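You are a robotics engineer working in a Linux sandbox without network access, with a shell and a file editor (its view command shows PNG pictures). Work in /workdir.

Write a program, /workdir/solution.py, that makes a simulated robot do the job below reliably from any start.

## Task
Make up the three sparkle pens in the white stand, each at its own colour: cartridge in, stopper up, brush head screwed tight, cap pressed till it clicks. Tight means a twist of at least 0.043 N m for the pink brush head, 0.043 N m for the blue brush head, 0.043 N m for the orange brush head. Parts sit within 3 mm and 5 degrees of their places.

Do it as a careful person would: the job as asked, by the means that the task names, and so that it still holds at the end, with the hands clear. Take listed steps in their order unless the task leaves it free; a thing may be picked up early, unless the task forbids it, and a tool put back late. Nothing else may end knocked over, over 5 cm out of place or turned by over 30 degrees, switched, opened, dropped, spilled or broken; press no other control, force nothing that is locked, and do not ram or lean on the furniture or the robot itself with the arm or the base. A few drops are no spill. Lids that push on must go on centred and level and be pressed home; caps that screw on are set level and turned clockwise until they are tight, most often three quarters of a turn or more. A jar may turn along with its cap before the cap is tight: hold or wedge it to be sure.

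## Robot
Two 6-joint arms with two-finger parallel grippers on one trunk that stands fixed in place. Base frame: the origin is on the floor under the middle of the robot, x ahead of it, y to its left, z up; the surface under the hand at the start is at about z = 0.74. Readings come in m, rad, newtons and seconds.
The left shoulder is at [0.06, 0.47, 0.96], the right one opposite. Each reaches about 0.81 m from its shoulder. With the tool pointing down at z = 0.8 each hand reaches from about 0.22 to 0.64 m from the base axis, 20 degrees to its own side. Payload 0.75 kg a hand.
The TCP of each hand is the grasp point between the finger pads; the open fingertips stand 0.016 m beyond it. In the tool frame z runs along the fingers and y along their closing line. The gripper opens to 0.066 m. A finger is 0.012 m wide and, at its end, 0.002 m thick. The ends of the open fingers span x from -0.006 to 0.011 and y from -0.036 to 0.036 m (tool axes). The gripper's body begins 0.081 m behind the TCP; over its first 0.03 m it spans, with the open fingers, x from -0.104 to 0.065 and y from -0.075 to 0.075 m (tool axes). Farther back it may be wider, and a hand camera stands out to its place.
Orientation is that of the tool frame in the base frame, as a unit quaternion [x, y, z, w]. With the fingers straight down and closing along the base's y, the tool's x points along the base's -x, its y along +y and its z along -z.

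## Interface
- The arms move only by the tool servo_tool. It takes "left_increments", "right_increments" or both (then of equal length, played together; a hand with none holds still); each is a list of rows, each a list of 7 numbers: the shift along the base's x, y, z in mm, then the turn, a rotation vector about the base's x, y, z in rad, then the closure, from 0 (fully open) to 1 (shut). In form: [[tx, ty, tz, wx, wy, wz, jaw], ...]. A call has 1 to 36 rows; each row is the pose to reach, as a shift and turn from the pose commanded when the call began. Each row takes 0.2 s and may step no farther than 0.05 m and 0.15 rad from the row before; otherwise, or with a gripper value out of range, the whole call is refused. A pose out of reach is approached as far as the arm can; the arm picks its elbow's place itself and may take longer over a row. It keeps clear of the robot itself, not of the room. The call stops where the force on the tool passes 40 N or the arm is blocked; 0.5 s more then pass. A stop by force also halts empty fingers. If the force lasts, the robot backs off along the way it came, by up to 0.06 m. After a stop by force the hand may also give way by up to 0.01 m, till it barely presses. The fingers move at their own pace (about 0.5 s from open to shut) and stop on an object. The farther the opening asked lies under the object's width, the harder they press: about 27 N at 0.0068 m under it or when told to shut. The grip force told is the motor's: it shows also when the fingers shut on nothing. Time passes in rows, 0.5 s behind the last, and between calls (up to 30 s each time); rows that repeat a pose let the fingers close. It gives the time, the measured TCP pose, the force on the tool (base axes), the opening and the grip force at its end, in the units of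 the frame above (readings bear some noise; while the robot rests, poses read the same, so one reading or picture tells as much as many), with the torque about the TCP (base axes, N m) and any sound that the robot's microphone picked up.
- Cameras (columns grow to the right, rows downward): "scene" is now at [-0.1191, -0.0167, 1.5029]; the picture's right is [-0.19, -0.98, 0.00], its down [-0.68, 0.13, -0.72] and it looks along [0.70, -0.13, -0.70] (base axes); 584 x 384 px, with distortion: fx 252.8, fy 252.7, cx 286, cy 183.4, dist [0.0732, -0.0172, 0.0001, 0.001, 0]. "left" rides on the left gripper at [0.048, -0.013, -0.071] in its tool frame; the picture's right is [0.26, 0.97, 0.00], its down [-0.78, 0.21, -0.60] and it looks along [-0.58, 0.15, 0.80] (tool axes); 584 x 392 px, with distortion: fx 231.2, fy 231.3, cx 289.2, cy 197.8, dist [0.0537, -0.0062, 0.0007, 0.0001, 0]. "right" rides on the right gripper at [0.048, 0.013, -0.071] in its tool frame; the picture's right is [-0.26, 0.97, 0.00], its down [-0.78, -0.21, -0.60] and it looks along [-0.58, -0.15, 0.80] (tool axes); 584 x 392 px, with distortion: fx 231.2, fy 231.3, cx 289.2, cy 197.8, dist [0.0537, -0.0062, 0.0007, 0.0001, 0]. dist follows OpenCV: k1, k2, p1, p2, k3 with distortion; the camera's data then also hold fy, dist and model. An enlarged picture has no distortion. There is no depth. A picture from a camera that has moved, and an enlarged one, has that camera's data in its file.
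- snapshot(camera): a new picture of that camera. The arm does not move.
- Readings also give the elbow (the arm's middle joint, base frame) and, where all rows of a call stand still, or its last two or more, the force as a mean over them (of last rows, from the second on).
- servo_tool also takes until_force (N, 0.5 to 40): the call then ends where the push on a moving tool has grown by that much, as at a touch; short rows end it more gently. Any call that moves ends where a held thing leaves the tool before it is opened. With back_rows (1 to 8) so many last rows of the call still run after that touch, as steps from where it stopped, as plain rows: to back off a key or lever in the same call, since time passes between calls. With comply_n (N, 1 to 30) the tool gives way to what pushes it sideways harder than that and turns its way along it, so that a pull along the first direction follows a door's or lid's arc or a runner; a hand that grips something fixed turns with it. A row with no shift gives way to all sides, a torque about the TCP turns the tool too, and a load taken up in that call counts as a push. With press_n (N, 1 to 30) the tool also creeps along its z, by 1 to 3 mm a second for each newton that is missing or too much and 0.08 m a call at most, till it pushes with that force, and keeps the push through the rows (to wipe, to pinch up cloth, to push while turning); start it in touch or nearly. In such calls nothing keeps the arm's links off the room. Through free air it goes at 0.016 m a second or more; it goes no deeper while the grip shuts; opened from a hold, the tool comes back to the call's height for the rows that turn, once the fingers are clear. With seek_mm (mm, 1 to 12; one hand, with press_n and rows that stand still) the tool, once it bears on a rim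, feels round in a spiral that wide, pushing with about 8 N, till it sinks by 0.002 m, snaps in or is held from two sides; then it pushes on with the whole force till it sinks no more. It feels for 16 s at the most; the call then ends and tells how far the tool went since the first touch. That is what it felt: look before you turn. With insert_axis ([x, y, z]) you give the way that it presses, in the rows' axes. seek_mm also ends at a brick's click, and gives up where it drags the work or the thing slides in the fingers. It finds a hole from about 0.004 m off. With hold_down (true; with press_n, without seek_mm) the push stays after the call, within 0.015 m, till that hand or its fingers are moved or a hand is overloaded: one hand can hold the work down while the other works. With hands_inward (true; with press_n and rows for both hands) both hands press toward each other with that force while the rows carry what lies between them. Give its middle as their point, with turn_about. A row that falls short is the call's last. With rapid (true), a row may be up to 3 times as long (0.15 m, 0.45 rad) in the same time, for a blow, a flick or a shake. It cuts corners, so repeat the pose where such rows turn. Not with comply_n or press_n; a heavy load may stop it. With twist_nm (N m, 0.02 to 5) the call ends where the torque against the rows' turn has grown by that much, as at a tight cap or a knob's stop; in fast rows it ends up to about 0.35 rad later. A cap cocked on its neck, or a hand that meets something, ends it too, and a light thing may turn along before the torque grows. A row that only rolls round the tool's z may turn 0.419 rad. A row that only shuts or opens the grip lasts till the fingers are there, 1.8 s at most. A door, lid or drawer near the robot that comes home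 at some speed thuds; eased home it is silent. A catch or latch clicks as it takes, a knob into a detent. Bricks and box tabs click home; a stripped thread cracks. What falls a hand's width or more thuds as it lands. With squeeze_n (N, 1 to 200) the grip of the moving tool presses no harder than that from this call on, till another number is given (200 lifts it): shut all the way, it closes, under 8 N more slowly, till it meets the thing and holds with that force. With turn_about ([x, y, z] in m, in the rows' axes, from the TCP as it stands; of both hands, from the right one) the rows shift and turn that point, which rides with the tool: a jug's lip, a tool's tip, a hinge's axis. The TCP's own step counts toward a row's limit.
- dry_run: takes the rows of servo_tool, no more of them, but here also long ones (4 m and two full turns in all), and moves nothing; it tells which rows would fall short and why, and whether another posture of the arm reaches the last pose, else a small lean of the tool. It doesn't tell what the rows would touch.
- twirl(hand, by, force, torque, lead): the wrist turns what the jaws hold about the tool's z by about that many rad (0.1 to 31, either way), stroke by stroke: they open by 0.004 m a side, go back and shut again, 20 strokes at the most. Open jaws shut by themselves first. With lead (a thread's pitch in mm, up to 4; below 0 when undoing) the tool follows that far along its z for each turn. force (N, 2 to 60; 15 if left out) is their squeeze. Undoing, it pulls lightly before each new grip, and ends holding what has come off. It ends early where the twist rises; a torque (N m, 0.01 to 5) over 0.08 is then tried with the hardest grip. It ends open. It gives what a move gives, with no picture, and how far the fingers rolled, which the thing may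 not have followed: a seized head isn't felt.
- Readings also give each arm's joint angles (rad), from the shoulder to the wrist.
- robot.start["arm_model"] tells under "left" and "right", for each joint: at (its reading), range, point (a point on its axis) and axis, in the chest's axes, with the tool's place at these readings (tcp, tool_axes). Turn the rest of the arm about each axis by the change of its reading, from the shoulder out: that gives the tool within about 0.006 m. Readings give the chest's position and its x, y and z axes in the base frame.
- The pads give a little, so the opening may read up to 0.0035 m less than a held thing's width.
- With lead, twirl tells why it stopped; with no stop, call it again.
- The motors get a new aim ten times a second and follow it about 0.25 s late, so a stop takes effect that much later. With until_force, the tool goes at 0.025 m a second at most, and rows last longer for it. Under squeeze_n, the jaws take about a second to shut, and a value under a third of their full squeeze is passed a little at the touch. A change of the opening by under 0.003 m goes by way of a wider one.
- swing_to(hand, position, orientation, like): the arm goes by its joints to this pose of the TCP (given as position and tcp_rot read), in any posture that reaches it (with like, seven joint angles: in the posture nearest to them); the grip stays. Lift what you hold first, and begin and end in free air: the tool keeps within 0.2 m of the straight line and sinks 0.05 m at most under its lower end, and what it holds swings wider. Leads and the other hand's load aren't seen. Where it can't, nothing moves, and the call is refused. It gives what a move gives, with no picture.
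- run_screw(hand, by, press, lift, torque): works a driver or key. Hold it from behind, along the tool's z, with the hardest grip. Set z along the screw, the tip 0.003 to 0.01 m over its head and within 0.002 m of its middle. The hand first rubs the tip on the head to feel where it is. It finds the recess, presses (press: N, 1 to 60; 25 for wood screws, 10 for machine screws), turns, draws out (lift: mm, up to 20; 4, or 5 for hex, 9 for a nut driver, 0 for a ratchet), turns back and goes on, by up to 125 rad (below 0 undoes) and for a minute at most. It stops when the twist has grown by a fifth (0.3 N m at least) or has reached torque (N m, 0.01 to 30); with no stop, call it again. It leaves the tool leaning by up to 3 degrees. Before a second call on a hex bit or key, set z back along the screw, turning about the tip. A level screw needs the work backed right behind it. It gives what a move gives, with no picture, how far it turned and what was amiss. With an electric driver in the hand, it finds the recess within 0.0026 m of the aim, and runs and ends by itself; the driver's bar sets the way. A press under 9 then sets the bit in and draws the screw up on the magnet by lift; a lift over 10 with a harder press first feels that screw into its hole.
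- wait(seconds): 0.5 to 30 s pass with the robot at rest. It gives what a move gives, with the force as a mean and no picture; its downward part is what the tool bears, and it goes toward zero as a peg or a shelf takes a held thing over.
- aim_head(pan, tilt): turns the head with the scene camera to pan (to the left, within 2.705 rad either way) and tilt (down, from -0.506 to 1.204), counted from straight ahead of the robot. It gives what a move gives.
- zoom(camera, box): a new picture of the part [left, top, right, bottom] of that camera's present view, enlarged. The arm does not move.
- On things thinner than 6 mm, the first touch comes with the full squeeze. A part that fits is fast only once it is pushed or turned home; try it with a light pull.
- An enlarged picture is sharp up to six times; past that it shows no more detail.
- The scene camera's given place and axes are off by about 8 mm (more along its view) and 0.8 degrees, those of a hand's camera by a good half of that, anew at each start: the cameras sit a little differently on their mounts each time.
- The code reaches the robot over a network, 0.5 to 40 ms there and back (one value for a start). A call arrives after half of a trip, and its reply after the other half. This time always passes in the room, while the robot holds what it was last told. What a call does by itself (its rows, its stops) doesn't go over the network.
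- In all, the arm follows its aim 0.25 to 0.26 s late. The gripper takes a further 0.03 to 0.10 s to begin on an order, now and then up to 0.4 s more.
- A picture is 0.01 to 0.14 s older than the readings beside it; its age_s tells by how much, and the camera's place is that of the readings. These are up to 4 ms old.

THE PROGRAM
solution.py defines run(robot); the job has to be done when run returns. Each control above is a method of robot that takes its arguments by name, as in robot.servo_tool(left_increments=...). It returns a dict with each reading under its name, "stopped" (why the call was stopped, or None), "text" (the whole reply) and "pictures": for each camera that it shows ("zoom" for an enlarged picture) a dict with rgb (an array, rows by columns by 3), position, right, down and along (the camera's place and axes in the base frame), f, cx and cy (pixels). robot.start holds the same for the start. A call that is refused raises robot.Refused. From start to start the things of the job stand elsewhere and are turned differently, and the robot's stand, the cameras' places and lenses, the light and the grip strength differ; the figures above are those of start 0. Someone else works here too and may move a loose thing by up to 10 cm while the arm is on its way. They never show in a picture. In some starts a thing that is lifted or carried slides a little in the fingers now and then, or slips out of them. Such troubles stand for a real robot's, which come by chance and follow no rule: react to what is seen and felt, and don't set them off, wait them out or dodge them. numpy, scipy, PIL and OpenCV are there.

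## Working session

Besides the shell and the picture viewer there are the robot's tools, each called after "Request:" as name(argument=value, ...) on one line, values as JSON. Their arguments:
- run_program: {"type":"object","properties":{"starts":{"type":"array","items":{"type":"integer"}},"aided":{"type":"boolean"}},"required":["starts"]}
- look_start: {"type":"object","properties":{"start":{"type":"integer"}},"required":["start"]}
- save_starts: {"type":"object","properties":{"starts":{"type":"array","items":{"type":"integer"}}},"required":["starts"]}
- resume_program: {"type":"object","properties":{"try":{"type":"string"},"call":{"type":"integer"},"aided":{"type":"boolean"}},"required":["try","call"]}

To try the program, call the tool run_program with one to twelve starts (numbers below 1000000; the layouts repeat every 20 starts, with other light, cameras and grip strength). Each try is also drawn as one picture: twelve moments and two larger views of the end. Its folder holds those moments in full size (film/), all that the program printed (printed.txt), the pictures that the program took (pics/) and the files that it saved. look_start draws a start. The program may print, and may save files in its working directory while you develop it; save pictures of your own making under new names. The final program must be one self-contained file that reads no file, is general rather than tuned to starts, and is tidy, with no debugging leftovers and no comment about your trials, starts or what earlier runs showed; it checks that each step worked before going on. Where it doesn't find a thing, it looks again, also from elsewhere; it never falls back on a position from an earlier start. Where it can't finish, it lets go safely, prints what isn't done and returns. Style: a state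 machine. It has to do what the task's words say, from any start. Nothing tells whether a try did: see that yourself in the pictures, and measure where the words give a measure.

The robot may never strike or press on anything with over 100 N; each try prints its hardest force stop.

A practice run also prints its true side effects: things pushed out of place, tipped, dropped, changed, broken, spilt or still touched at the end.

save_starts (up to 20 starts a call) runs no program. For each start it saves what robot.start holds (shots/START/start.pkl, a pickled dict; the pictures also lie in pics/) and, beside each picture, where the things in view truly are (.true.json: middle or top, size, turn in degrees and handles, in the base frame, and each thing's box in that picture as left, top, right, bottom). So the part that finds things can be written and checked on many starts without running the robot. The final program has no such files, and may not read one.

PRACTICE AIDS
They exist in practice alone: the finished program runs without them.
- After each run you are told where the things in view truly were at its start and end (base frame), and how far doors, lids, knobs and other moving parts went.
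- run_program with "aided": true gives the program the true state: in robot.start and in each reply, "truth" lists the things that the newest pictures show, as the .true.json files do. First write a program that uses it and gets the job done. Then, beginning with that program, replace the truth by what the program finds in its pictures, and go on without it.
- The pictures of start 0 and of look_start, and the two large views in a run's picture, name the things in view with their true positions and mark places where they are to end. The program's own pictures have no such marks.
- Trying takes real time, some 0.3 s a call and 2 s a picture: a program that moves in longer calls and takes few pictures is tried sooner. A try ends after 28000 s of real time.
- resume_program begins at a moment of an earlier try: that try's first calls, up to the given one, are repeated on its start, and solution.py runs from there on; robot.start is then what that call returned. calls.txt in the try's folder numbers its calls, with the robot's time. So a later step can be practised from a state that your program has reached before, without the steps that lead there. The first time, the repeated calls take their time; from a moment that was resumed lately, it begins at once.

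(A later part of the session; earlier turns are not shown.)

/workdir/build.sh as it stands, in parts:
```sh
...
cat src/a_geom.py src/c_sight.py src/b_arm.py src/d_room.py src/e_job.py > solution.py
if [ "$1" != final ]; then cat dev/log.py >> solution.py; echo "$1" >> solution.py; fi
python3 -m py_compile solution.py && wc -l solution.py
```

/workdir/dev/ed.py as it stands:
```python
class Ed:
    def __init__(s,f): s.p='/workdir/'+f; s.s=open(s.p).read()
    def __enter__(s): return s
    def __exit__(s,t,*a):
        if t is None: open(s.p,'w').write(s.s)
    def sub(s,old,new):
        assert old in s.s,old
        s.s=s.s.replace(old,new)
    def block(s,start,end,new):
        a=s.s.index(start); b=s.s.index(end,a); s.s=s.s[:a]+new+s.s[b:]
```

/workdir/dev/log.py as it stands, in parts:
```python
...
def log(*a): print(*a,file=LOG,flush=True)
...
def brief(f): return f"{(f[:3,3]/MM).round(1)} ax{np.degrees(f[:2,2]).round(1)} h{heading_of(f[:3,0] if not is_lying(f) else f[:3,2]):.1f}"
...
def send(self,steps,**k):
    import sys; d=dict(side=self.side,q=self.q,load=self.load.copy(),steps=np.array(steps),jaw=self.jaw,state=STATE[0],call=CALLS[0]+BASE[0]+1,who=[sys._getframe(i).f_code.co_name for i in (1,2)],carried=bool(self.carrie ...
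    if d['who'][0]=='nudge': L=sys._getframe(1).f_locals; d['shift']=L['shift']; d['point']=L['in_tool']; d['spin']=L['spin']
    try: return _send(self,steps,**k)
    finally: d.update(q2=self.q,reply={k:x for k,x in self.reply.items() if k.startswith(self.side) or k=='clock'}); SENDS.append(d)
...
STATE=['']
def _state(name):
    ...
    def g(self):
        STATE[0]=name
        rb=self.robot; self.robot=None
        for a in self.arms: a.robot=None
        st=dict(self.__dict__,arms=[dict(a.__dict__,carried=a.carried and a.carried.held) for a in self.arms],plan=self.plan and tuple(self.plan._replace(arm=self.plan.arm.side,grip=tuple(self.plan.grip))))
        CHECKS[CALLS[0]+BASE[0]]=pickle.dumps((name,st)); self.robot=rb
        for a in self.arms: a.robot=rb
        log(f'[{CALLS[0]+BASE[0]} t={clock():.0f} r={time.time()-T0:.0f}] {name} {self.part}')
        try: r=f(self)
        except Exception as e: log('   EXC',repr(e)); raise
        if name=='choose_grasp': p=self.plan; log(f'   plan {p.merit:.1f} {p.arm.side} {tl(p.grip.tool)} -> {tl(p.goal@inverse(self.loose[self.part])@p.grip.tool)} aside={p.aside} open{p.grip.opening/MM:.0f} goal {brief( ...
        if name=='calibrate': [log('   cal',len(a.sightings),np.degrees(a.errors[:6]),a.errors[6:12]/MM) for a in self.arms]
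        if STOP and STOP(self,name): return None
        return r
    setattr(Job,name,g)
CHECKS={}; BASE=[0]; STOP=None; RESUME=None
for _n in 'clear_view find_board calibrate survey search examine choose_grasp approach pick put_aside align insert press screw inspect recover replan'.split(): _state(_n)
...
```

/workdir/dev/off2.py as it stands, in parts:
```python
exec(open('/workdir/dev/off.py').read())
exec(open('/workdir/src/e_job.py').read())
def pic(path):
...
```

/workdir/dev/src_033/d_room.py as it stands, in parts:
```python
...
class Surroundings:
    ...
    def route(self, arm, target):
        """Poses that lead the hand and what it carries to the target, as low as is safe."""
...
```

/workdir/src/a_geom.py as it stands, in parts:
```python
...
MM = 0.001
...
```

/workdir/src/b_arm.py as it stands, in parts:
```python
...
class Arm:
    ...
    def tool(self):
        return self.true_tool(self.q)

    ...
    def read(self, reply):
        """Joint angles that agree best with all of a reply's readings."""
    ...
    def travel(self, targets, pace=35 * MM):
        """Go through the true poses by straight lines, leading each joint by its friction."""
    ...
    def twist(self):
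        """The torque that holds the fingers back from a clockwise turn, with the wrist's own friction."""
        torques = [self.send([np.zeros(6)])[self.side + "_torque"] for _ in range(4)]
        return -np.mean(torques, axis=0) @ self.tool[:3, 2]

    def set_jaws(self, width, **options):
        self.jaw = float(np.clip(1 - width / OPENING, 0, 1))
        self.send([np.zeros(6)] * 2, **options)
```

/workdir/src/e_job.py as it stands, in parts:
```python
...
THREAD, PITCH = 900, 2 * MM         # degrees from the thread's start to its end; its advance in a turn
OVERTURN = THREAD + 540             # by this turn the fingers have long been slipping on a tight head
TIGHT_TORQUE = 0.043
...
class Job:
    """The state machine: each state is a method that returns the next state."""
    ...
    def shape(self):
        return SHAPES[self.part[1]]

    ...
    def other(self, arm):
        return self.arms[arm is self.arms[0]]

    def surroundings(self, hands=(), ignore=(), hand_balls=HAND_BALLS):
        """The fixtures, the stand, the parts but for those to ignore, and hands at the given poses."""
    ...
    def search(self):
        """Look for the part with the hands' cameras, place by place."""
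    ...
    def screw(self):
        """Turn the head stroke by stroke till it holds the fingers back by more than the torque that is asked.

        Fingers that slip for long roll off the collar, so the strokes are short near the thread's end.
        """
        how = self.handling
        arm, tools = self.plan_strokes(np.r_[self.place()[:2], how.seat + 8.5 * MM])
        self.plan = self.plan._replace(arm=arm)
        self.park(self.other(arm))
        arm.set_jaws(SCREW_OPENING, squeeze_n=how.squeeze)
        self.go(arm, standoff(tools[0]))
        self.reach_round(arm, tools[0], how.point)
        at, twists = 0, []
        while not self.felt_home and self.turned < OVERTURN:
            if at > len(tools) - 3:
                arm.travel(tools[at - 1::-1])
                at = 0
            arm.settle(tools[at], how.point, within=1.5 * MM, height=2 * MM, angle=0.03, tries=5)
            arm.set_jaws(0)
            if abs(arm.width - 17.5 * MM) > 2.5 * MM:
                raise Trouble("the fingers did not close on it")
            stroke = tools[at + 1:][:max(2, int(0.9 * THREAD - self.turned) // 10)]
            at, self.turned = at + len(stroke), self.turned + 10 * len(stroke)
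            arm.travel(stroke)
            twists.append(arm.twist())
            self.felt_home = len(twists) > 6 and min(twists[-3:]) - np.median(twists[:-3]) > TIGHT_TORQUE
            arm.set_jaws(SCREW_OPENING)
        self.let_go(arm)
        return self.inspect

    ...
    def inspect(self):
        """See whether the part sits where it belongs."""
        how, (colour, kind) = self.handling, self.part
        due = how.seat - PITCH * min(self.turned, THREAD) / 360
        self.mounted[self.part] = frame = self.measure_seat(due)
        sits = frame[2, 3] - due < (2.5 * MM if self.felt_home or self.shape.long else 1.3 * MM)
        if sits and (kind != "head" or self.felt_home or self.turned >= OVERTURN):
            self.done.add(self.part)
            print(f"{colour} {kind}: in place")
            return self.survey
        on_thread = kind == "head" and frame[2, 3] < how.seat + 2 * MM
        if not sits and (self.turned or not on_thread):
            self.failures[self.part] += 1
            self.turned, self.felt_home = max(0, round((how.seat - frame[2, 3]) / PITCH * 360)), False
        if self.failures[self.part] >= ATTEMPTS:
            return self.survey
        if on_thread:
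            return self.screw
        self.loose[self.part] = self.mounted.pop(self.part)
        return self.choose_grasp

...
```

```bash
cd /workdir; grep -v "stock\|pano\|stops so far" runs/034_start51/log.txt | sed -n '344,404p' | cut -c1-200; echo; grep -v "stock\|pano\|stops so far" runs/034_start51/log.txt | grep "twist\|screw\|measure_seat" | cut -c1-160 | sed -n '7,45p'
```

```text
[1062 t=1370 r=1297] choose_grasp ('orange', 'head')
   plan 28.5 right h0 t30 -> h44 t30 aside=False open34 goal [486.8  14.8 844. ] ax[0. 0.] h44.0
[1062 t=1370 r=1297] approach ('orange', 'head')
   fit#44 refine [ 552.3 -133.   752. ] ax[0.1 0.1] h-0.0 d[-1.6 -0.2 -0. ] share 0.73 len 71
[1068 t=1382 r=1304] pick ('orange', 'head')
   settle True n1 miss[ 0.1 -1.2 -0. ] rot[0.  0.2 0.2]
   lower True n4 miss[0.4 1.8 0.5] F[-6.6, -4.8, 2.5]
   settle True n1 miss[-0.5  0.3  1.4] rot[0.  0.3 0.3]
   shut 17.4 15.8N
[1080 t=1395 r=1311] align ('orange', 'head')
   watch 2 h-75 t29 0.27
   settle True n2 miss[-0.4  0.   2.7] rot[ 0.6 -0.3  0.1]
   fit#45 measure_place [486.8  15.5 757.9] ax[-0.4 -0.4] h59.2 d[-0.6  0.8  0. ] share 0.63 len 92
   fit#46 measure_hold [487.1  14.7 878.9] ax[0.6 0.2] h43.9 d[-0.1 -0.2  1.9] share 0.61 len 100
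[1091 t=1410 r=1326] insert ('orange', 'head')
   lower True n7 miss[-0.3 -0.3 -0.4] F[2.4, 3.4, 1.4]
   lower True n4 miss[-0.6  0.  -0.5] F[0.0, -0.3, 2.7]
[1104 t=1422 r=1335] inspect ('orange', 'head')
   watch 2 h-75 t29 0.27
   fit#47 measure_seat [486.8  15.5 844.9] ax[0.1 0.3] h44.5 d[ 0.5  0.6 -0.1] share 0.68 len 135
[1110 t=1424 r=1339] screw ('orange', 'head')
   strokes right h90 t35 h0 t35
   settle True n2 miss[-1.2 -0.  -1.1] rot[ 0.4 -0.6  0. ]
   lower True n6 miss[ 0.6 -0.2 -0.7] F[1.4, 1.0, 2.7]
   settle True n0 miss[ 0.6 -0.2 -0.7] rot[-0.2 -0.1  0.3]
   settle True n0 miss[ 0.6 -0.2 -0.7] rot[-0.2 -0.1  0.3]
   shut 17.3 15.6N
   twist -0.011 turned 90 w17.3 at[-0.7  2.3] z105.2 [np.float64(-0.01), np.float64(-0.01), np.float64(-0.01), np.float64(-0.01)]
   settle True n3 miss[-0.   0.4 -0.8] rot[ 0.7 -0.7 -0.3]
   shut 17.7 16.3N
   twist -0.072 turned 180 w17.7 at[-0.5  2.9] z109.3 [np.float64(-0.07), np.float64(-0.07), np.float64(-0.07), np.float64(-0.08)]
   settle True n2 miss[-0.9 -0.3 -0.6] rot[ 0.9 -0.8 -0.5]
   shut 17.3 15.9N
   twist -0.018 turned 270 w17.3 at[-0.5  3. ] z107.1 [np.float64(0.0), np.float64(-0.01), np.float64(-0.04), np.float64(-0.03)]
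   settle True n3 miss[-0.4 -0.3 -1.9] rot[ 1.  -0.6  0.2]
   shut 17.2 15.1N
   twist -0.070 turned 360 w17.2 at[-2.7  2.1] z106.6 [np.float64(-0.05), np.float64(-0.11), np.float64(-0.06), np.float64(-0.05)]
   settle True n2 miss[-0.2 -0.8 -2. ] rot[ 0.8 -0.5 -0. ]
   shut 17.3 15.9N
   twist -0.046 turned 450 w17.2 at[-0.9  1.9] z104.0 [np.float64(-0.04), np.float64(-0.05), np.float64(-0.04), np.float64(-0.05)]
   settle True n3 miss[-0.8 -0.   1.2] rot[ 0.5 -0.4 -0.3]
   shut 17.6 15.9N
   twist -0.056 turned 540 w17.5 at[-1.9  1.4] z106.6 [np.float64(-0.04), np.float64(-0.05), np.float64(-0.08), np.float64(-0.05)]
   settle True n3 miss[0.  0.5 0.7] rot[ 0.8 -0.8 -0. ]
   shut 17.7 16.2N
   twist -0.038 turned 630 w17.7 at[-1.8  2.5] z106.0 [np.float64(-0.07), np.float64(-0.03), np.float64(-0.04), np.float64(-0.01)]
   settle False n5 miss[ 0.2 -0.6  0.3] rot[ 0.4 -0.7 -0. ]
   shut 17.6 16.2N
   twist 0.014 turned 720 w17.5 at[0.6 3.9] z107.7 [np.float64(-0.0), np.float64(0.0), np.float64(0.04), np.float64(0.02)]
   settle True n4 miss[-0.1  0.  -0.3] rot[-0.6 -1.3 -0.4]
   shut 17.5 14.7N
   twist 0.026 turned 810 w17.5 at[1.6 1.9] z102.2 [np.float64(0.03), np.float64(0.0), np.float64(0.03), np.float64(0.04)]
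   settle True n3 miss[0.8 0.1 0.7] rot[ 0.6 -0.6 -0.6]
   shut 17.4 15.4N
   twist 0.009 turned 830 w17.5 at[-0.4  1.5] z103.8 [np.float64(-0.04), np.float64(0.04), np.float64(0.02), np.float64(0.01)]
[1231 t=1615 r=1549] inspect ('orange', 'head')
   watch 2 h-45 t29 0.28
   fit#48 measure_seat [486.8  14.2 839.8] ax[0.1 0.5] h44.5 d[ 0.5 -0.8 -0.6] share 0.63 len 125
[1238 t=1622 r=1556] survey ('orange', 'head')
[1247 t=1634 r=1566] choose_grasp ('pink', 'cap')
   plan 29.4 left h-60 t30 -> h-46 t30 aside=False open32 goal [488.  114.9 863. ] ax[0. 0.] h14.0

   fit#37 measure_seat [488.8 114.8 845.3] ax[-0.1  0.3] h-75.9 d[ 0.1 -0.3  0.3] share 0.63 len 126
[594 t=739 r=680] screw ('pink', 'head')
   twist 0.015 turned 90 w17.3 at[ 1.2 -0.2] z103.7 [np.float64(0.03), np.float64(-0.01), np.float64(0.03), np.float64(0.02)]
   twist -0.025 turned 180 w17.8 at[1.3 1.9] z103.2 [np.float64(-0.02), np.float64(-0.03), np.float64(-0.04), np.float64(-0.0)]
   twist 0.005 turned 270 w17.4 at[2.3 2.2] z104.8 [np.float64(-0.01), np.float64(0.01), np.float64(-0.02), np.float64(0.03)]
   twist -0.052 turned 360 w17.5 at[1.3 2.1] z103.3 [np.float64(-0.03), np.float64(-0.04), np.float64(-0.08), np.float64(-0.06)]
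   twist -0.034 turned 450 w17.1 at[1.8 2. ] z104.5 [np.float64(-0.02), np.float64(-0.04), np.float64(-0.05), np.float64(-0.03)]
   twist -0.065 turned 540 w17.2 at[1.2 1.1] z103.6 [np.float64(-0.11), np.float64(-0.05), np.float64(-0.07), np.float64(-0.03)]
   twist -0.045 turned 630 w17.0 at[0.2 0.7] z103.2 [np.float64(-0.03), np.float64(-0.07), np.float64(-0.05), np.float64(-0.03)]
   twist -0.067 turned 720 w17.3 at[1.8 1.7] z103.5 [np.float64(-0.05), np.float64(-0.08), np.float64(-0.05), np.float64(-0.08)]
   twist -0.063 turned 810 w17.6 at[2.1 1.9] z104.2 [np.float64(-0.06), np.float64(-0.07), np.float64(-0.07), np.float64(-0.06)]
   twist 0.013 turned 830 w17.2 at[0.4 0.6] z102.4 [np.float64(0.0), np.float64(-0.0), np.float64(0.03), np.float64(0.03)]
   twist 0.055 turned 850 w17.3 at[ 0.2 -0.7] z101.3 [np.float64(0.05), np.float64(0.05), np.float64(0.04), np.float64(0.08)]
   twist 0.052 turned 870 w17.4 at[ 0.8 -0.9] z104.1 [np.float64(0.04), np.float64(0.05), np.float64(0.04), np.float64(0.08)]
   fit#38 measure_seat [487.9 114.9 840.1] ax[0.3 0. ] h-75.9 d[-0.7 -0.2 -0.1] share 0.58 len 111
   fit#42 measure_seat [486.6  64.8 845.3] ax[ 0.2 -0.1] h44.2 d[-0.1 -0.1  0.3] share 0.70 len 136
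[785 t=1014 r=942] screw ('blue', 'head')
   twist 0.005 turned 60 w17.2 at[0.9 1.4] z96.9 [np.float64(-0.01), np.float64(-0.01), np.float64(0.02), np.float64(0.01)]
   twist 0.017 turned 120 w17.6 at[-0.2  2.6] z101.2 [np.float64(0.04), np.float64(-0.0), np.float64(0.01), np.float64(0.02)]
   twist 0.007 turned 180 w17.9 at[ 1.5 -1.1] z108.5 [np.float64(-0.01), np.float64(-0.02), np.float64(0.01), np.float64(0.05)]
   twist 0.060 turned 240 w17.4 at[-2.6  2.8] z100.2 [np.float64(0.06), np.float64(0.05), np.float64(0.03), np.float64(0.11)]
   twist 0.029 turned 300 w17.4 at[1.  0.8] z101.2 [np.float64(0.0), np.float64(0.05), np.float64(0.04), np.float64(0.02)]
   twist 0.039 turned 360 w17.1 at[0.8 1.4] z103.1 [np.float64(0.06), np.float64(0.07), np.float64(0.04), np.float64(-0.01)]
   twist 0.045 turned 420 w17.2 at[2.4 1. ] z106.1 [np.float64(0.03), np.float64(0.04), np.float64(0.06), np.float64(0.05)]
   twist 0.023 turned 480 w17.7 at[2.9 0.1] z107.0 [np.float64(0.02), np.float64(0.03), np.float64(0.03), np.float64(0.01)]
   twist 0.054 turned 540 w17.2 at[0.1 2.7] z102.2 [np.float64(0.05), np.float64(0.04), np.float64(0.08), np.float64(0.05)]
   twist 0.034 turned 600 w17.5 at[2.2 0.3] z105.2 [np.float64(0.02), np.float64(0.05), np.float64(-0.0), np.float64(0.07)]
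   twist 0.031 turned 660 w16.9 at[-0.2  3. ] z102.6 [np.float64(0.05), np.float64(0.04), np.float64(0.03), np.float64(0.01)]
   twist 0.018 turned 720 w17.1 at[0.1 2.8] z102.7 [np.float64(0.01), np.float64(-0.01), np.float64(0.05), np.float64(0.03)]
   twist -0.019 turned 780 w17.0 at[2.5 1.3] z106.2 [np.float64(-0.02), np.float64(-0.0), np.float64(-0.0), np.float64(-0.05)]
   twist 0.068 turned 810 w17.2 at[-0.6  2.2] z102.8 [np.float64(0.06), np.float64(0.08), np.float64(0.06), np.float64(0.07)]
   twist 0.029 turned 830 w17.3 at[-0.2 -0.2] z101.1 [np.float64(0.01), np.float64(0.06), np.float64(0.03), np.float64(0.02)]
   twist -0.012 turned 850 w17.6 at[ 1.6 -0.3] z101.9 [np.float64(-0.0), np.float64(-0.0), np.float64(-0.01), np.float64(-0.04)]
   twist 0.037 turned 870 w17.2 at[ 0.1 -0.1] z100.0 [np.float64(0.05), np.float64(0.05), np.float64(0.02), np.float64(0.03)]
   twist 0.022 turned 890 w17.4 at[0.5 0.2] z101.5 [np.float64(0.05), np.float64(0.01), np.float64(0.02), np.float64(0.01)]
   twist 0.078 turned 910 w17.6 at[0.1 0.4] z104.2 [np.float64(0.09), np.float64(0.09), np.float64(0.07), np.float64(0.06)]
   twist 0.068 turned 930 w17.4 at[-0.1 -0.3] z102.1 [np.float64(0.05), np.float64(0.05), np.float64(0.09), np.float64(0.08)]
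   twist 0.118 turned 950 w17.5 at[ 1.3 -0.9] z102.0 [np.float64(0.12), np.float64(0.13), np.float64(0.12), np.float64(0.11)]
   twist 0.148 turned 970 w17.5 at[-0.1 -0.1] z102.7 [np.float64(0.16), np.float64(0.17), np.float64(0.14), np.float64(0.13)]
```

```bash
cd /workdir; ls runs/034_start51; grep -l "crack" runs/*/log.txt | head; cat > dev/t27.py <<'E'
import re,sys,glob,numpy as np
for r in sys.argv[1:]:
  for f in sorted(glob.glob(f'runs/{r}_*/log.txt')):
    cur=None; out=[]
    for l in open(f):
        m=re.match(r"\[\d+ t=\d+ r=\d+\] (\w+) (.*)",l)
        if m:
            if m[1]=='screw': cur=[m[2][2:5],[]]; out.append(cur)
            continue
        m=re.match(r"\s+twist (\S+) turned (\d+)",l)
        if m: cur[1].append((int(m[2]),float(m[1])))
    for c,t in out:
        t=np.array(t); base=np.median(t[t[:,0]<800,1]) if (t[:,0]<800).any() else 0
        print(f.split('/')[1],c,f'n{len(t)} end {t[-1,0]:.0f} base {base:.3f} sd {t[t[:,0]<800,1].std():.3f} |',' '.join(f'{a:.0f}:{(b-base)*1000:.0f}' for a,b in t if a>=780))
E
python3 dev/t27.py 032 033 034
```

```text
calls.txt
checks.pkl
film
film.png
fits.pkl
log.txt
pics
printed.txt
sends.pkl
solution.py
032_start21 pin n17 end 970 base 0.011 sd 0.027 | 810:-9 830:37 850:27 870:40 890:25 910:38 930:102 950:130 970:107
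032_start21 blu n20 end 1030 base 0.066 sd 0.016 | 810:13 830:24 850:52 870:-6 890:-28 910:34 930:88 950:73 970:32 990:120 1010:118 1030:136
032_start21 ora n12 end 870 base -0.065 sd 0.035 | 810:-8 830:61 850:100 870:79
032_start22 pin n15 end 930 base -0.024 sd 0.026 | 810:-24 830:66 850:-14 870:30 890:93 910:121 930:156
032_start22 blu n12 end 870 base -0.011 sd 0.042 | 810:-14 830:39 850:43 870:47
032_start22 ora n12 end 870 base -0.056 sd 0.026 | 810:-30 830:93 850:85 870:72
032_start23 pin n12 end 870 base -0.037 sd 0.034 | 810:28 830:81 850:76 870:76
032_start23 blu n16 end 950 base 0.029 sd 0.013 | 810:-8 830:-8 850:-1 870:-0 890:37 910:56 930:66 950:124
032_start23 ora n17 end 970 base 0.007 sd 0.027 | 810:39 830:42 850:25 870:33 890:33 910:56 930:85 950:92 970:162
032_start27 pin n18 end 990 base 0.001 sd 0.023 | 810:-34 830:68 850:-7 870:-4 890:50 910:50 930:30 950:154 970:104 990:120
032_start27 blu n16 end 950 base 0.005 sd 0.016 | 810:-18 830:-12 850:23 870:11 890:33 910:97 930:134 950:108
032_start27 ora n15 end 930 base -0.024 sd 0.019 | 810:6 830:86 850:90 870:44 890:80 910:133 930:163
032_start30 pin n12 end 870 base -0.050 sd 0.036 | 810:-24 830:93 850:68 870:106
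032_start30 blu n15 end 930 base -0.018 sd 0.023 | 810:-12 830:28 850:53 870:30 890:60 910:99 930:93
032_start30 ora n13 end 890 base -0.025 sd 0.031 | 810:-50 830:24 850:62 870:50 890:120
032_start58 pin n12 end 870 base -0.057 sd 0.023 | 810:6 830:69 850:69 870:73
032_start58 blu n16 end 950 base 0.006 sd 0.020 | 810:3 830:8 850:17 870:35 890:31 910:69 930:76 950:151
032_start58 ora n16 end 950 base 0.001 sd 0.032 | 810:-76 830:62 850:20 870:32 890:38 910:102 930:80 950:188
033_start24 pin n16 end 950 base 0.019 sd 0.024 | 810:-16 830:46 850:39 870:-10 890:22 910:46 930:68 950:158
033_start24 blu n17 end 970 base 0.024 sd 0.011 | 810:-20 830:6 850:-3 870:47 890:34 910:27 930:168 950:74 970:98
033_start24 ora n16 end 950 base -0.005 sd 0.028 | 810:-22 830:55 850:12 870:-18 890:41 910:92 930:142 950:136
033_start25 pin n15 end 930 base -0.020 sd 0.012 | 810:-6 830:56 850:57 870:29 890:81 910:98 930:116
033_start25 blu n17 end 970 base 0.018 sd 0.015 | 810:17 830:-8 850:-4 870:17 890:-10 910:20 930:140 950:134 970:114
033_start25 ora n16 end 950 base 0.016 sd 0.026 | 810:-45 830:38 850:108 870:66 890:26 910:84 930:137 950:155
033_start28 pin n15 end 930 base -0.026 sd 0.024 | 810:26 830:42 850:48 870:68 890:104 910:114 930:212
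033_start28 blu n17 end 970 base 0.029 sd 0.022 | 810:-12 830:-27 850:28 870:7 890:1 910:37 930:67 950:139 970:101
033_start28 ora n16 end 950 base -0.001 sd 0.019 | 810:-8 830:82 850:26 870:16 890:32 910:102 930:132 950:112
033_start29 pin n12 end 870 base -0.021 sd 0.049 | 810:-5 830:53 850:72 870:66
033_start29 blu n20 end 970 base 0.000 sd 0.031 | 810:29 830:45 850:5 870:2 890:33 910:46 930:55 950:154 970:78
033_start29 ora n13 end 890 base -0.014 sd 0.024 | 810:1 830:-8 850:69 870:70 890:109
033_start31 pin n12 end 870 base -0.025 sd 0.030 | 810:-14 830:76 850:60 870:76
033_start31 ora n12 end 870 base -0.049 sd 0.048 | 810:-10 830:72 850:69 870:76
033_start32 pin n17 end 970 base -0.005 sd 0.025 | 810:-12 830:26 850:20 870:24 890:42 910:36 930:68 950:130 970:64
033_start32 blu n17 end 970 base 0.022 sd 0.019 | 810:5 830:7 850:10 870:13 890:21 910:10 930:73 950:63 970:127
033_start32 ora n12 end 870 base -0.042 sd 0.027 | 810:33 830:68 850:53 870:55
033_start33 pin n15 end 930 base 0.015 sd 0.032 | 810:-32 830:2 850:16 870:-6 890:76 910:91 930:151
033_start33 blu n18 end 960 base 0.046 sd 0.011 | 800:-25 820:40 840:23 860:-27 880:-65 900:31 920:64 940:71 960:117
033_start33 ora n17 end 970 base 0.000 sd 0.021 | 810:-5 830:11 850:22 870:12 890:48 910:42 930:65 950:175 970:152
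033_start34 pin n13 end 890 base -0.022 sd 0.029 | 810:39 830:19 850:59 870:63 890:56
033_start34 blu n21 end 950 base 0.035 sd 0.010 | 780:6 810:4 830:9 850:9 870:17 890:-4 910:62 930:107 950:149
033_start34 ora n17 end 970 base -0.025 sd 0.043 | 810:-11 830:44 850:32 870:68 890:78 910:32 930:86 950:202 970:178
033_start36 pin n12 end 870 base -0.019 sd 0.031 | 810:-33 830:45 850:50 870:63
033_start36 blu n16 end 950 base 0.016 sd 0.013 | 810:-7 830:17 850:97 870:-5 890:20 910:75 930:179 950:105
033_start36 ora n15 end 930 base -0.005 sd 0.016 | 810:-38 830:2 850:48 870:28 890:56 910:152 930:168
033_start37 pin n14 end 910 base -0.017 sd 0.022 | 810:-22 830:46 850:21 870:52 890:66 910:110
033_start37 blu n18 end 990 base 0.038 sd 0.019 | 810:13 830:-13 850:2 870:8 890:53 910:31 930:32 950:96 970:107 990:75
033_start37 ora n15 end 930 base -0.027 sd 0.026 | 810:-23 830:43 850:60 870:19 890:87 910:123 930:191
033_start40 pin n12 end 870 base -0.028 sd 0.039 | 810:-13 830:64 850:80 870:46
033_start40 blu n19 end 950 base 0.021 sd 0.013 | 810:48 830:13 850:53 870:43 890:17 910:91 930:83 950:113
033_start40 ora n13 end 890 base -0.034 sd 0.022 | 810:6 830:39 850:52 870:47 890:90
033_start46 pin n15 end 930 base -0.003 sd 0.026 | 810:2 830:17 850:-14 870:8 890:82 910:88 930:144
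033_start46 blu n16 end 950 base -0.007 sd 0.046 | 810:-38 830:18 850:49 870:46 890:30 910:73 930:70 950:138
033_start46 ora n12 end 870 base -0.043 sd 0.038 | 810:-27 830:70 850:90 870:130
034_start31 pin n12 end 870 base -0.019 sd 0.032 | 810:-20 830:76 850:78 870:66
034_start31 blu n22 end 970 base 0.033 sd 0.009 | 780:-2 810:42 830:20 850:-4 870:18 890:18 910:9 930:58 950:142 970:154
034_start31 ora n12 end 870 base -0.023 sd 0.034 | 810:-32 830:49 850:56 870:50
034_start39 pin n13 end 890 base -0.017 sd 0.034 | 810:-14 830:24 850:74 870:53 890:66
034_start39 blu n19 end 1010 base 0.045 sd 0.017 | 810:0 830:24 850:2 870:-12 890:9 910:102 930:135 950:38 970:104 990:135 1010:150
034_start39 ora n12 end 870 base -0.015 sd 0.012 | 810:-40 830:46 850:54 870:47
034_start51 pin n12 end 870 base -0.040 sd 0.028 | 810:-24 830:52 850:94 870:92
034_start51 blu n26 end 1050 base 0.029 sd 0.021 | 780:-48 810:39 830:0 850:-41 870:8 890:-7 910:49 930:39 950:89 970:119 990:38 1010:132 1030:82 1050:51
034_start51 ora n10 end 830 base -0.042 sd 0.028 | 810:68 830:51
034_start55 pin n17 end 970 base 0.017 sd 0.020 | 810:48 830:56 850:35 870:27 890:28 910:69 930:123 950:115 970:170
034_start55 blu n16 end 950 base 0.028 sd 0.016 | 810:-18 830:18 850:5 870:-34 890:-2 910:102 930:128 950:115
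034_start55 ora n16 end 950 base 0.007 sd 0.017 | 810:-20 830:48 850:32 870:-28 890:3 910:182 930:90 950:110
```

```bash
cd /workdir; cat > dev/t28.py <<'E'
import re,sys
T={31:dict(pink=(51,-154),blue=(-16,-152),orange=(-121,113)),51:dict(blue=(-16,-150),orange=(-121,178)),39:dict(pink=(-139,-115),blue=(134,13),orange=(169,-2)),55:dict(blue=(-115,124),orange=(148,-80))}
for s,d in T.items():
    L=open(f'runs/034_start{s}/log.txt').read().split('\n')
    for c,(a,b) in d.items():
        part=None; hs=[]; end=0
        for l in L:
            m=re.match(r"\[\d+ t=\d+ r=\d+\] (\w+) (.*)",l)
            if m: part=m[2]; continue
            if part==f"('{c}', 'head')":
                m=re.search(r"measure_seat \[(.*?)\].* h(\S+) d",l)
                if m: hs.append((float(m[2]),float(m[1].split()[2])))
                m=re.search(r"turned (\d+)",l)
                if m: end=int(m[1])
        X=(a+hs[0][0]-b)%360+720
        print(s,c,'commanded',end,'true turn',round(X),hs)
E
python3 dev/t28.py; grep -h "!!" runs/03[234]*/log.txt | sed 's/[0-9.]\+/N/g' | sort | uniq -c | sort -rn | head
```

```text
31 pink commanded 870 true turn 850 [(-75.1, 845.1), (-75.1, 840.0)]
31 blue commanded 970 true turn 901 [(44.7, 845.4), (44.7, 839.8)]
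31 orange commanded 870 true turn 891 [(45.4, 844.7), (45.4, 839.5)]
51 blue commanded 1050 true turn 898 [(44.2, 845.3), (44.2, 839.7)]
51 orange commanded 830 true turn 826 [(44.5, 844.9), (44.5, 839.8)]
39 pink commanded 890 true turn 875 [(179.4, 845.0), (179.4, 840.3)]
39 blue commanded 1010 true turn 901 [(59.8, 845.2), (59.8, 840.1)]
39 orange commanded 870 true turn 860 [(-31.0, 844.9), (-31.0, 840.1)]
55 blue commanded 950 true turn 899 [(58.4, 845.0), (58.4, 839.9)]
55 orange commanded 950 true turn 902 [(-46.3, 844.6), (-46.3, 839.6)]
     51    !! right ['heard: snap']
     14    !! left ['heard: snap']
```

```bash
cd /workdir; cat > /tmp/e.py <<'E'
exec(open('dev/ed.py').read())
with Ed('src/e_job.py') as e:
    e.sub('''OVERTURN = THREAD + 540 ''','''NEAR_END = 120                      # the twist is felt from this many degrees before the thread's end to as many after
OVERTURN = THREAD + 540 ''')
    e.sub('''        Fingers that slip for long roll off the collar, so the strokes are short near the thread's end.
''','''        Fingers that slip for long roll off the collar, so the strokes are short near the thread's end. The wrist's
        friction differs with a stroke's length, so only the short ones are compared.
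''')
    e.sub('''max(2, int(0.9 * THREAD - self.turned) // 10)]''','''max(2, (THREAD - NEAR_END - self.turned) // 10)]''')
    e.sub('''            twists.append(arm.twist())
            self.felt_home = len(twists) > 6 and min(twists[-3:]) - np.median(twists[:-3]) > TIGHT_TORQUE
''','''            if self.turned > THREAD - NEAR_END:
                twists.append(arm.twist())
            if self.turned >= THREAD + NEAR_END:
                self.felt_home = np.mean(twists[-5:]) - np.mean(twists[:5]) > TIGHT_TORQUE
''')
E
python3 /tmp/e.py; grep -n "NEAR_END" src/e_job.py
python3 - <<'E'
import re,glob,numpy as np
out={}
for f in glob.glob('/workdir/runs/03[234]_*/log.txt'):
    part=None;prev=None
    for l in open(f):
        m=re.match(r"\[\d+ t=\d+ r=\d+\] (\w+) (.*)",l)
        if m:
            if m[1]=='inspect': key=(m[2].split("'")[3],prev)
            prev=m[1]; continue
        m=re.search(r"measure_seat \[(.*?)\]",l)
        if m: out.setdefault(key,[]).append(float(m[1].split()[2]))
for k,v in out.items(): print(k,len(v),np.mean(v).round(2),np.std(v).round(2),min(v),max(v))
E
```

```text
33:NEAR_END = 120                      # the twist is felt from this many degrees before the thread's end to as many after
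653:            stroke = tools[at + 1:][:max(2, (THREAD - NEAR_END - self.turned) // 10)]
656:            if self.turned > THREAD - NEAR_END:
658:            if self.turned >= THREAD + NEAR_END:
('barrel', 'insert') 66 758.01 0.14 757.7 758.4
('cartridge', 'insert') 66 772.08 0.22 771.3 772.5
('head', 'insert') 65 844.99 0.21 844.4 845.4
('head', 'screw') 65 839.76 0.28 838.7 840.4
('cap', 'press') 65 860.11 0.36 859.3 861.1
```

```bash
cd /workdir; cat > /tmp/e.py <<'E'
exec(open('dev/ed.py').read())
with Ed('src/e_job.py') as e:
    e.sub('''(2.5 * MM if self.felt_home or self.shape.long else 1.3 * MM)''','''(2.5 * MM if self.shape.long or kind == "cap" and self.felt_home else 1.3 * MM)''')
with Ed('dev/log.py') as e:
    e.sub('''CHECKS={}; BASE''','''DROPS=set(); _go=Job.go
def go(self,arm,target):
    if arm.carried and STATE[0]=='align' and self.part in DROPS:
        DROPS.discard(self.part); route=self.surroundings([self.other(arm).tool]).route(arm,target)
        frac=np.random.default_rng(int(abs(arm.tool[0,3])*1e7)).uniform(0.05,0.7)
        arm.travel(route[:max(1,int(len(route)*frac))]); log('   DROP at',brief(arm.tool@arm.carried.held))
        c=arm.carried; arm.carried=None; arm.set_jaws(arm.width+8*MM); arm.send([np.zeros(6)]*3); arm.carried=c; arm.set_jaws(0)
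    _go(self,arm,target)
Job.go=go
def truth(self):
    for t in TRUTH:
        if self.part and t['name'].startswith(self.part[0]) and t['name'].endswith(self.part[1]): log('   truth',{k:x for k,x in t.items() if k not in('box','size','name')})
CHECKS={}; BASE''')
    e.sub('''        if name=='calibrate':''','''        if name in('inspect','survey','examine','approach'): truth(self)
        if name=='calibrate':''')
E
python3 /tmp/e.py; cat $(ls shots/*/pics/*scene*.true.json | head -1) | head -c 700; ./build.sh 'DROPS|={("pink","barrel"),("blue","cartridge"),("orange","head"),("pink","cap")}'
```

```text
{"time_s": 0.0, "things": [{"name": "pink pen barrel", "centre": [0.52, 0.28, 0.797], "size": [0.017, 0.02, 0.09], "yaw": -90.0, "tilt": 0, "foot_top_z": [0.752, 0.842], "box": [163, 209, 175, 225]}, {"name": "pink ink cartridge", "centre": [0.39, 0.225, 0.793], "size": [0.008, 0.008, 0.082], "yaw": -90.0, "tilt": 0, "foot_top_z": [0.752, 0.834], "box": [178, 240, 187, 253]}, {"name": "blue pen barrel", "centre": [0.52, 0.225, 0.797], "size": [0.017, 0.02, 0.09], "yaw": -76.0, "tilt": 0, "foot_top_z": [0.752, 0.842], "box": [180, 206, 191, 223]}, {"name": "blue ink cartridge", "centre": [0.39, 0.335, 0.793], "size": [0.008, 0.008, 0.082], "yaw": -90.0, "tilt": 0, "foot_top_z": [0.752, 0.834]1786 solution.py
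```

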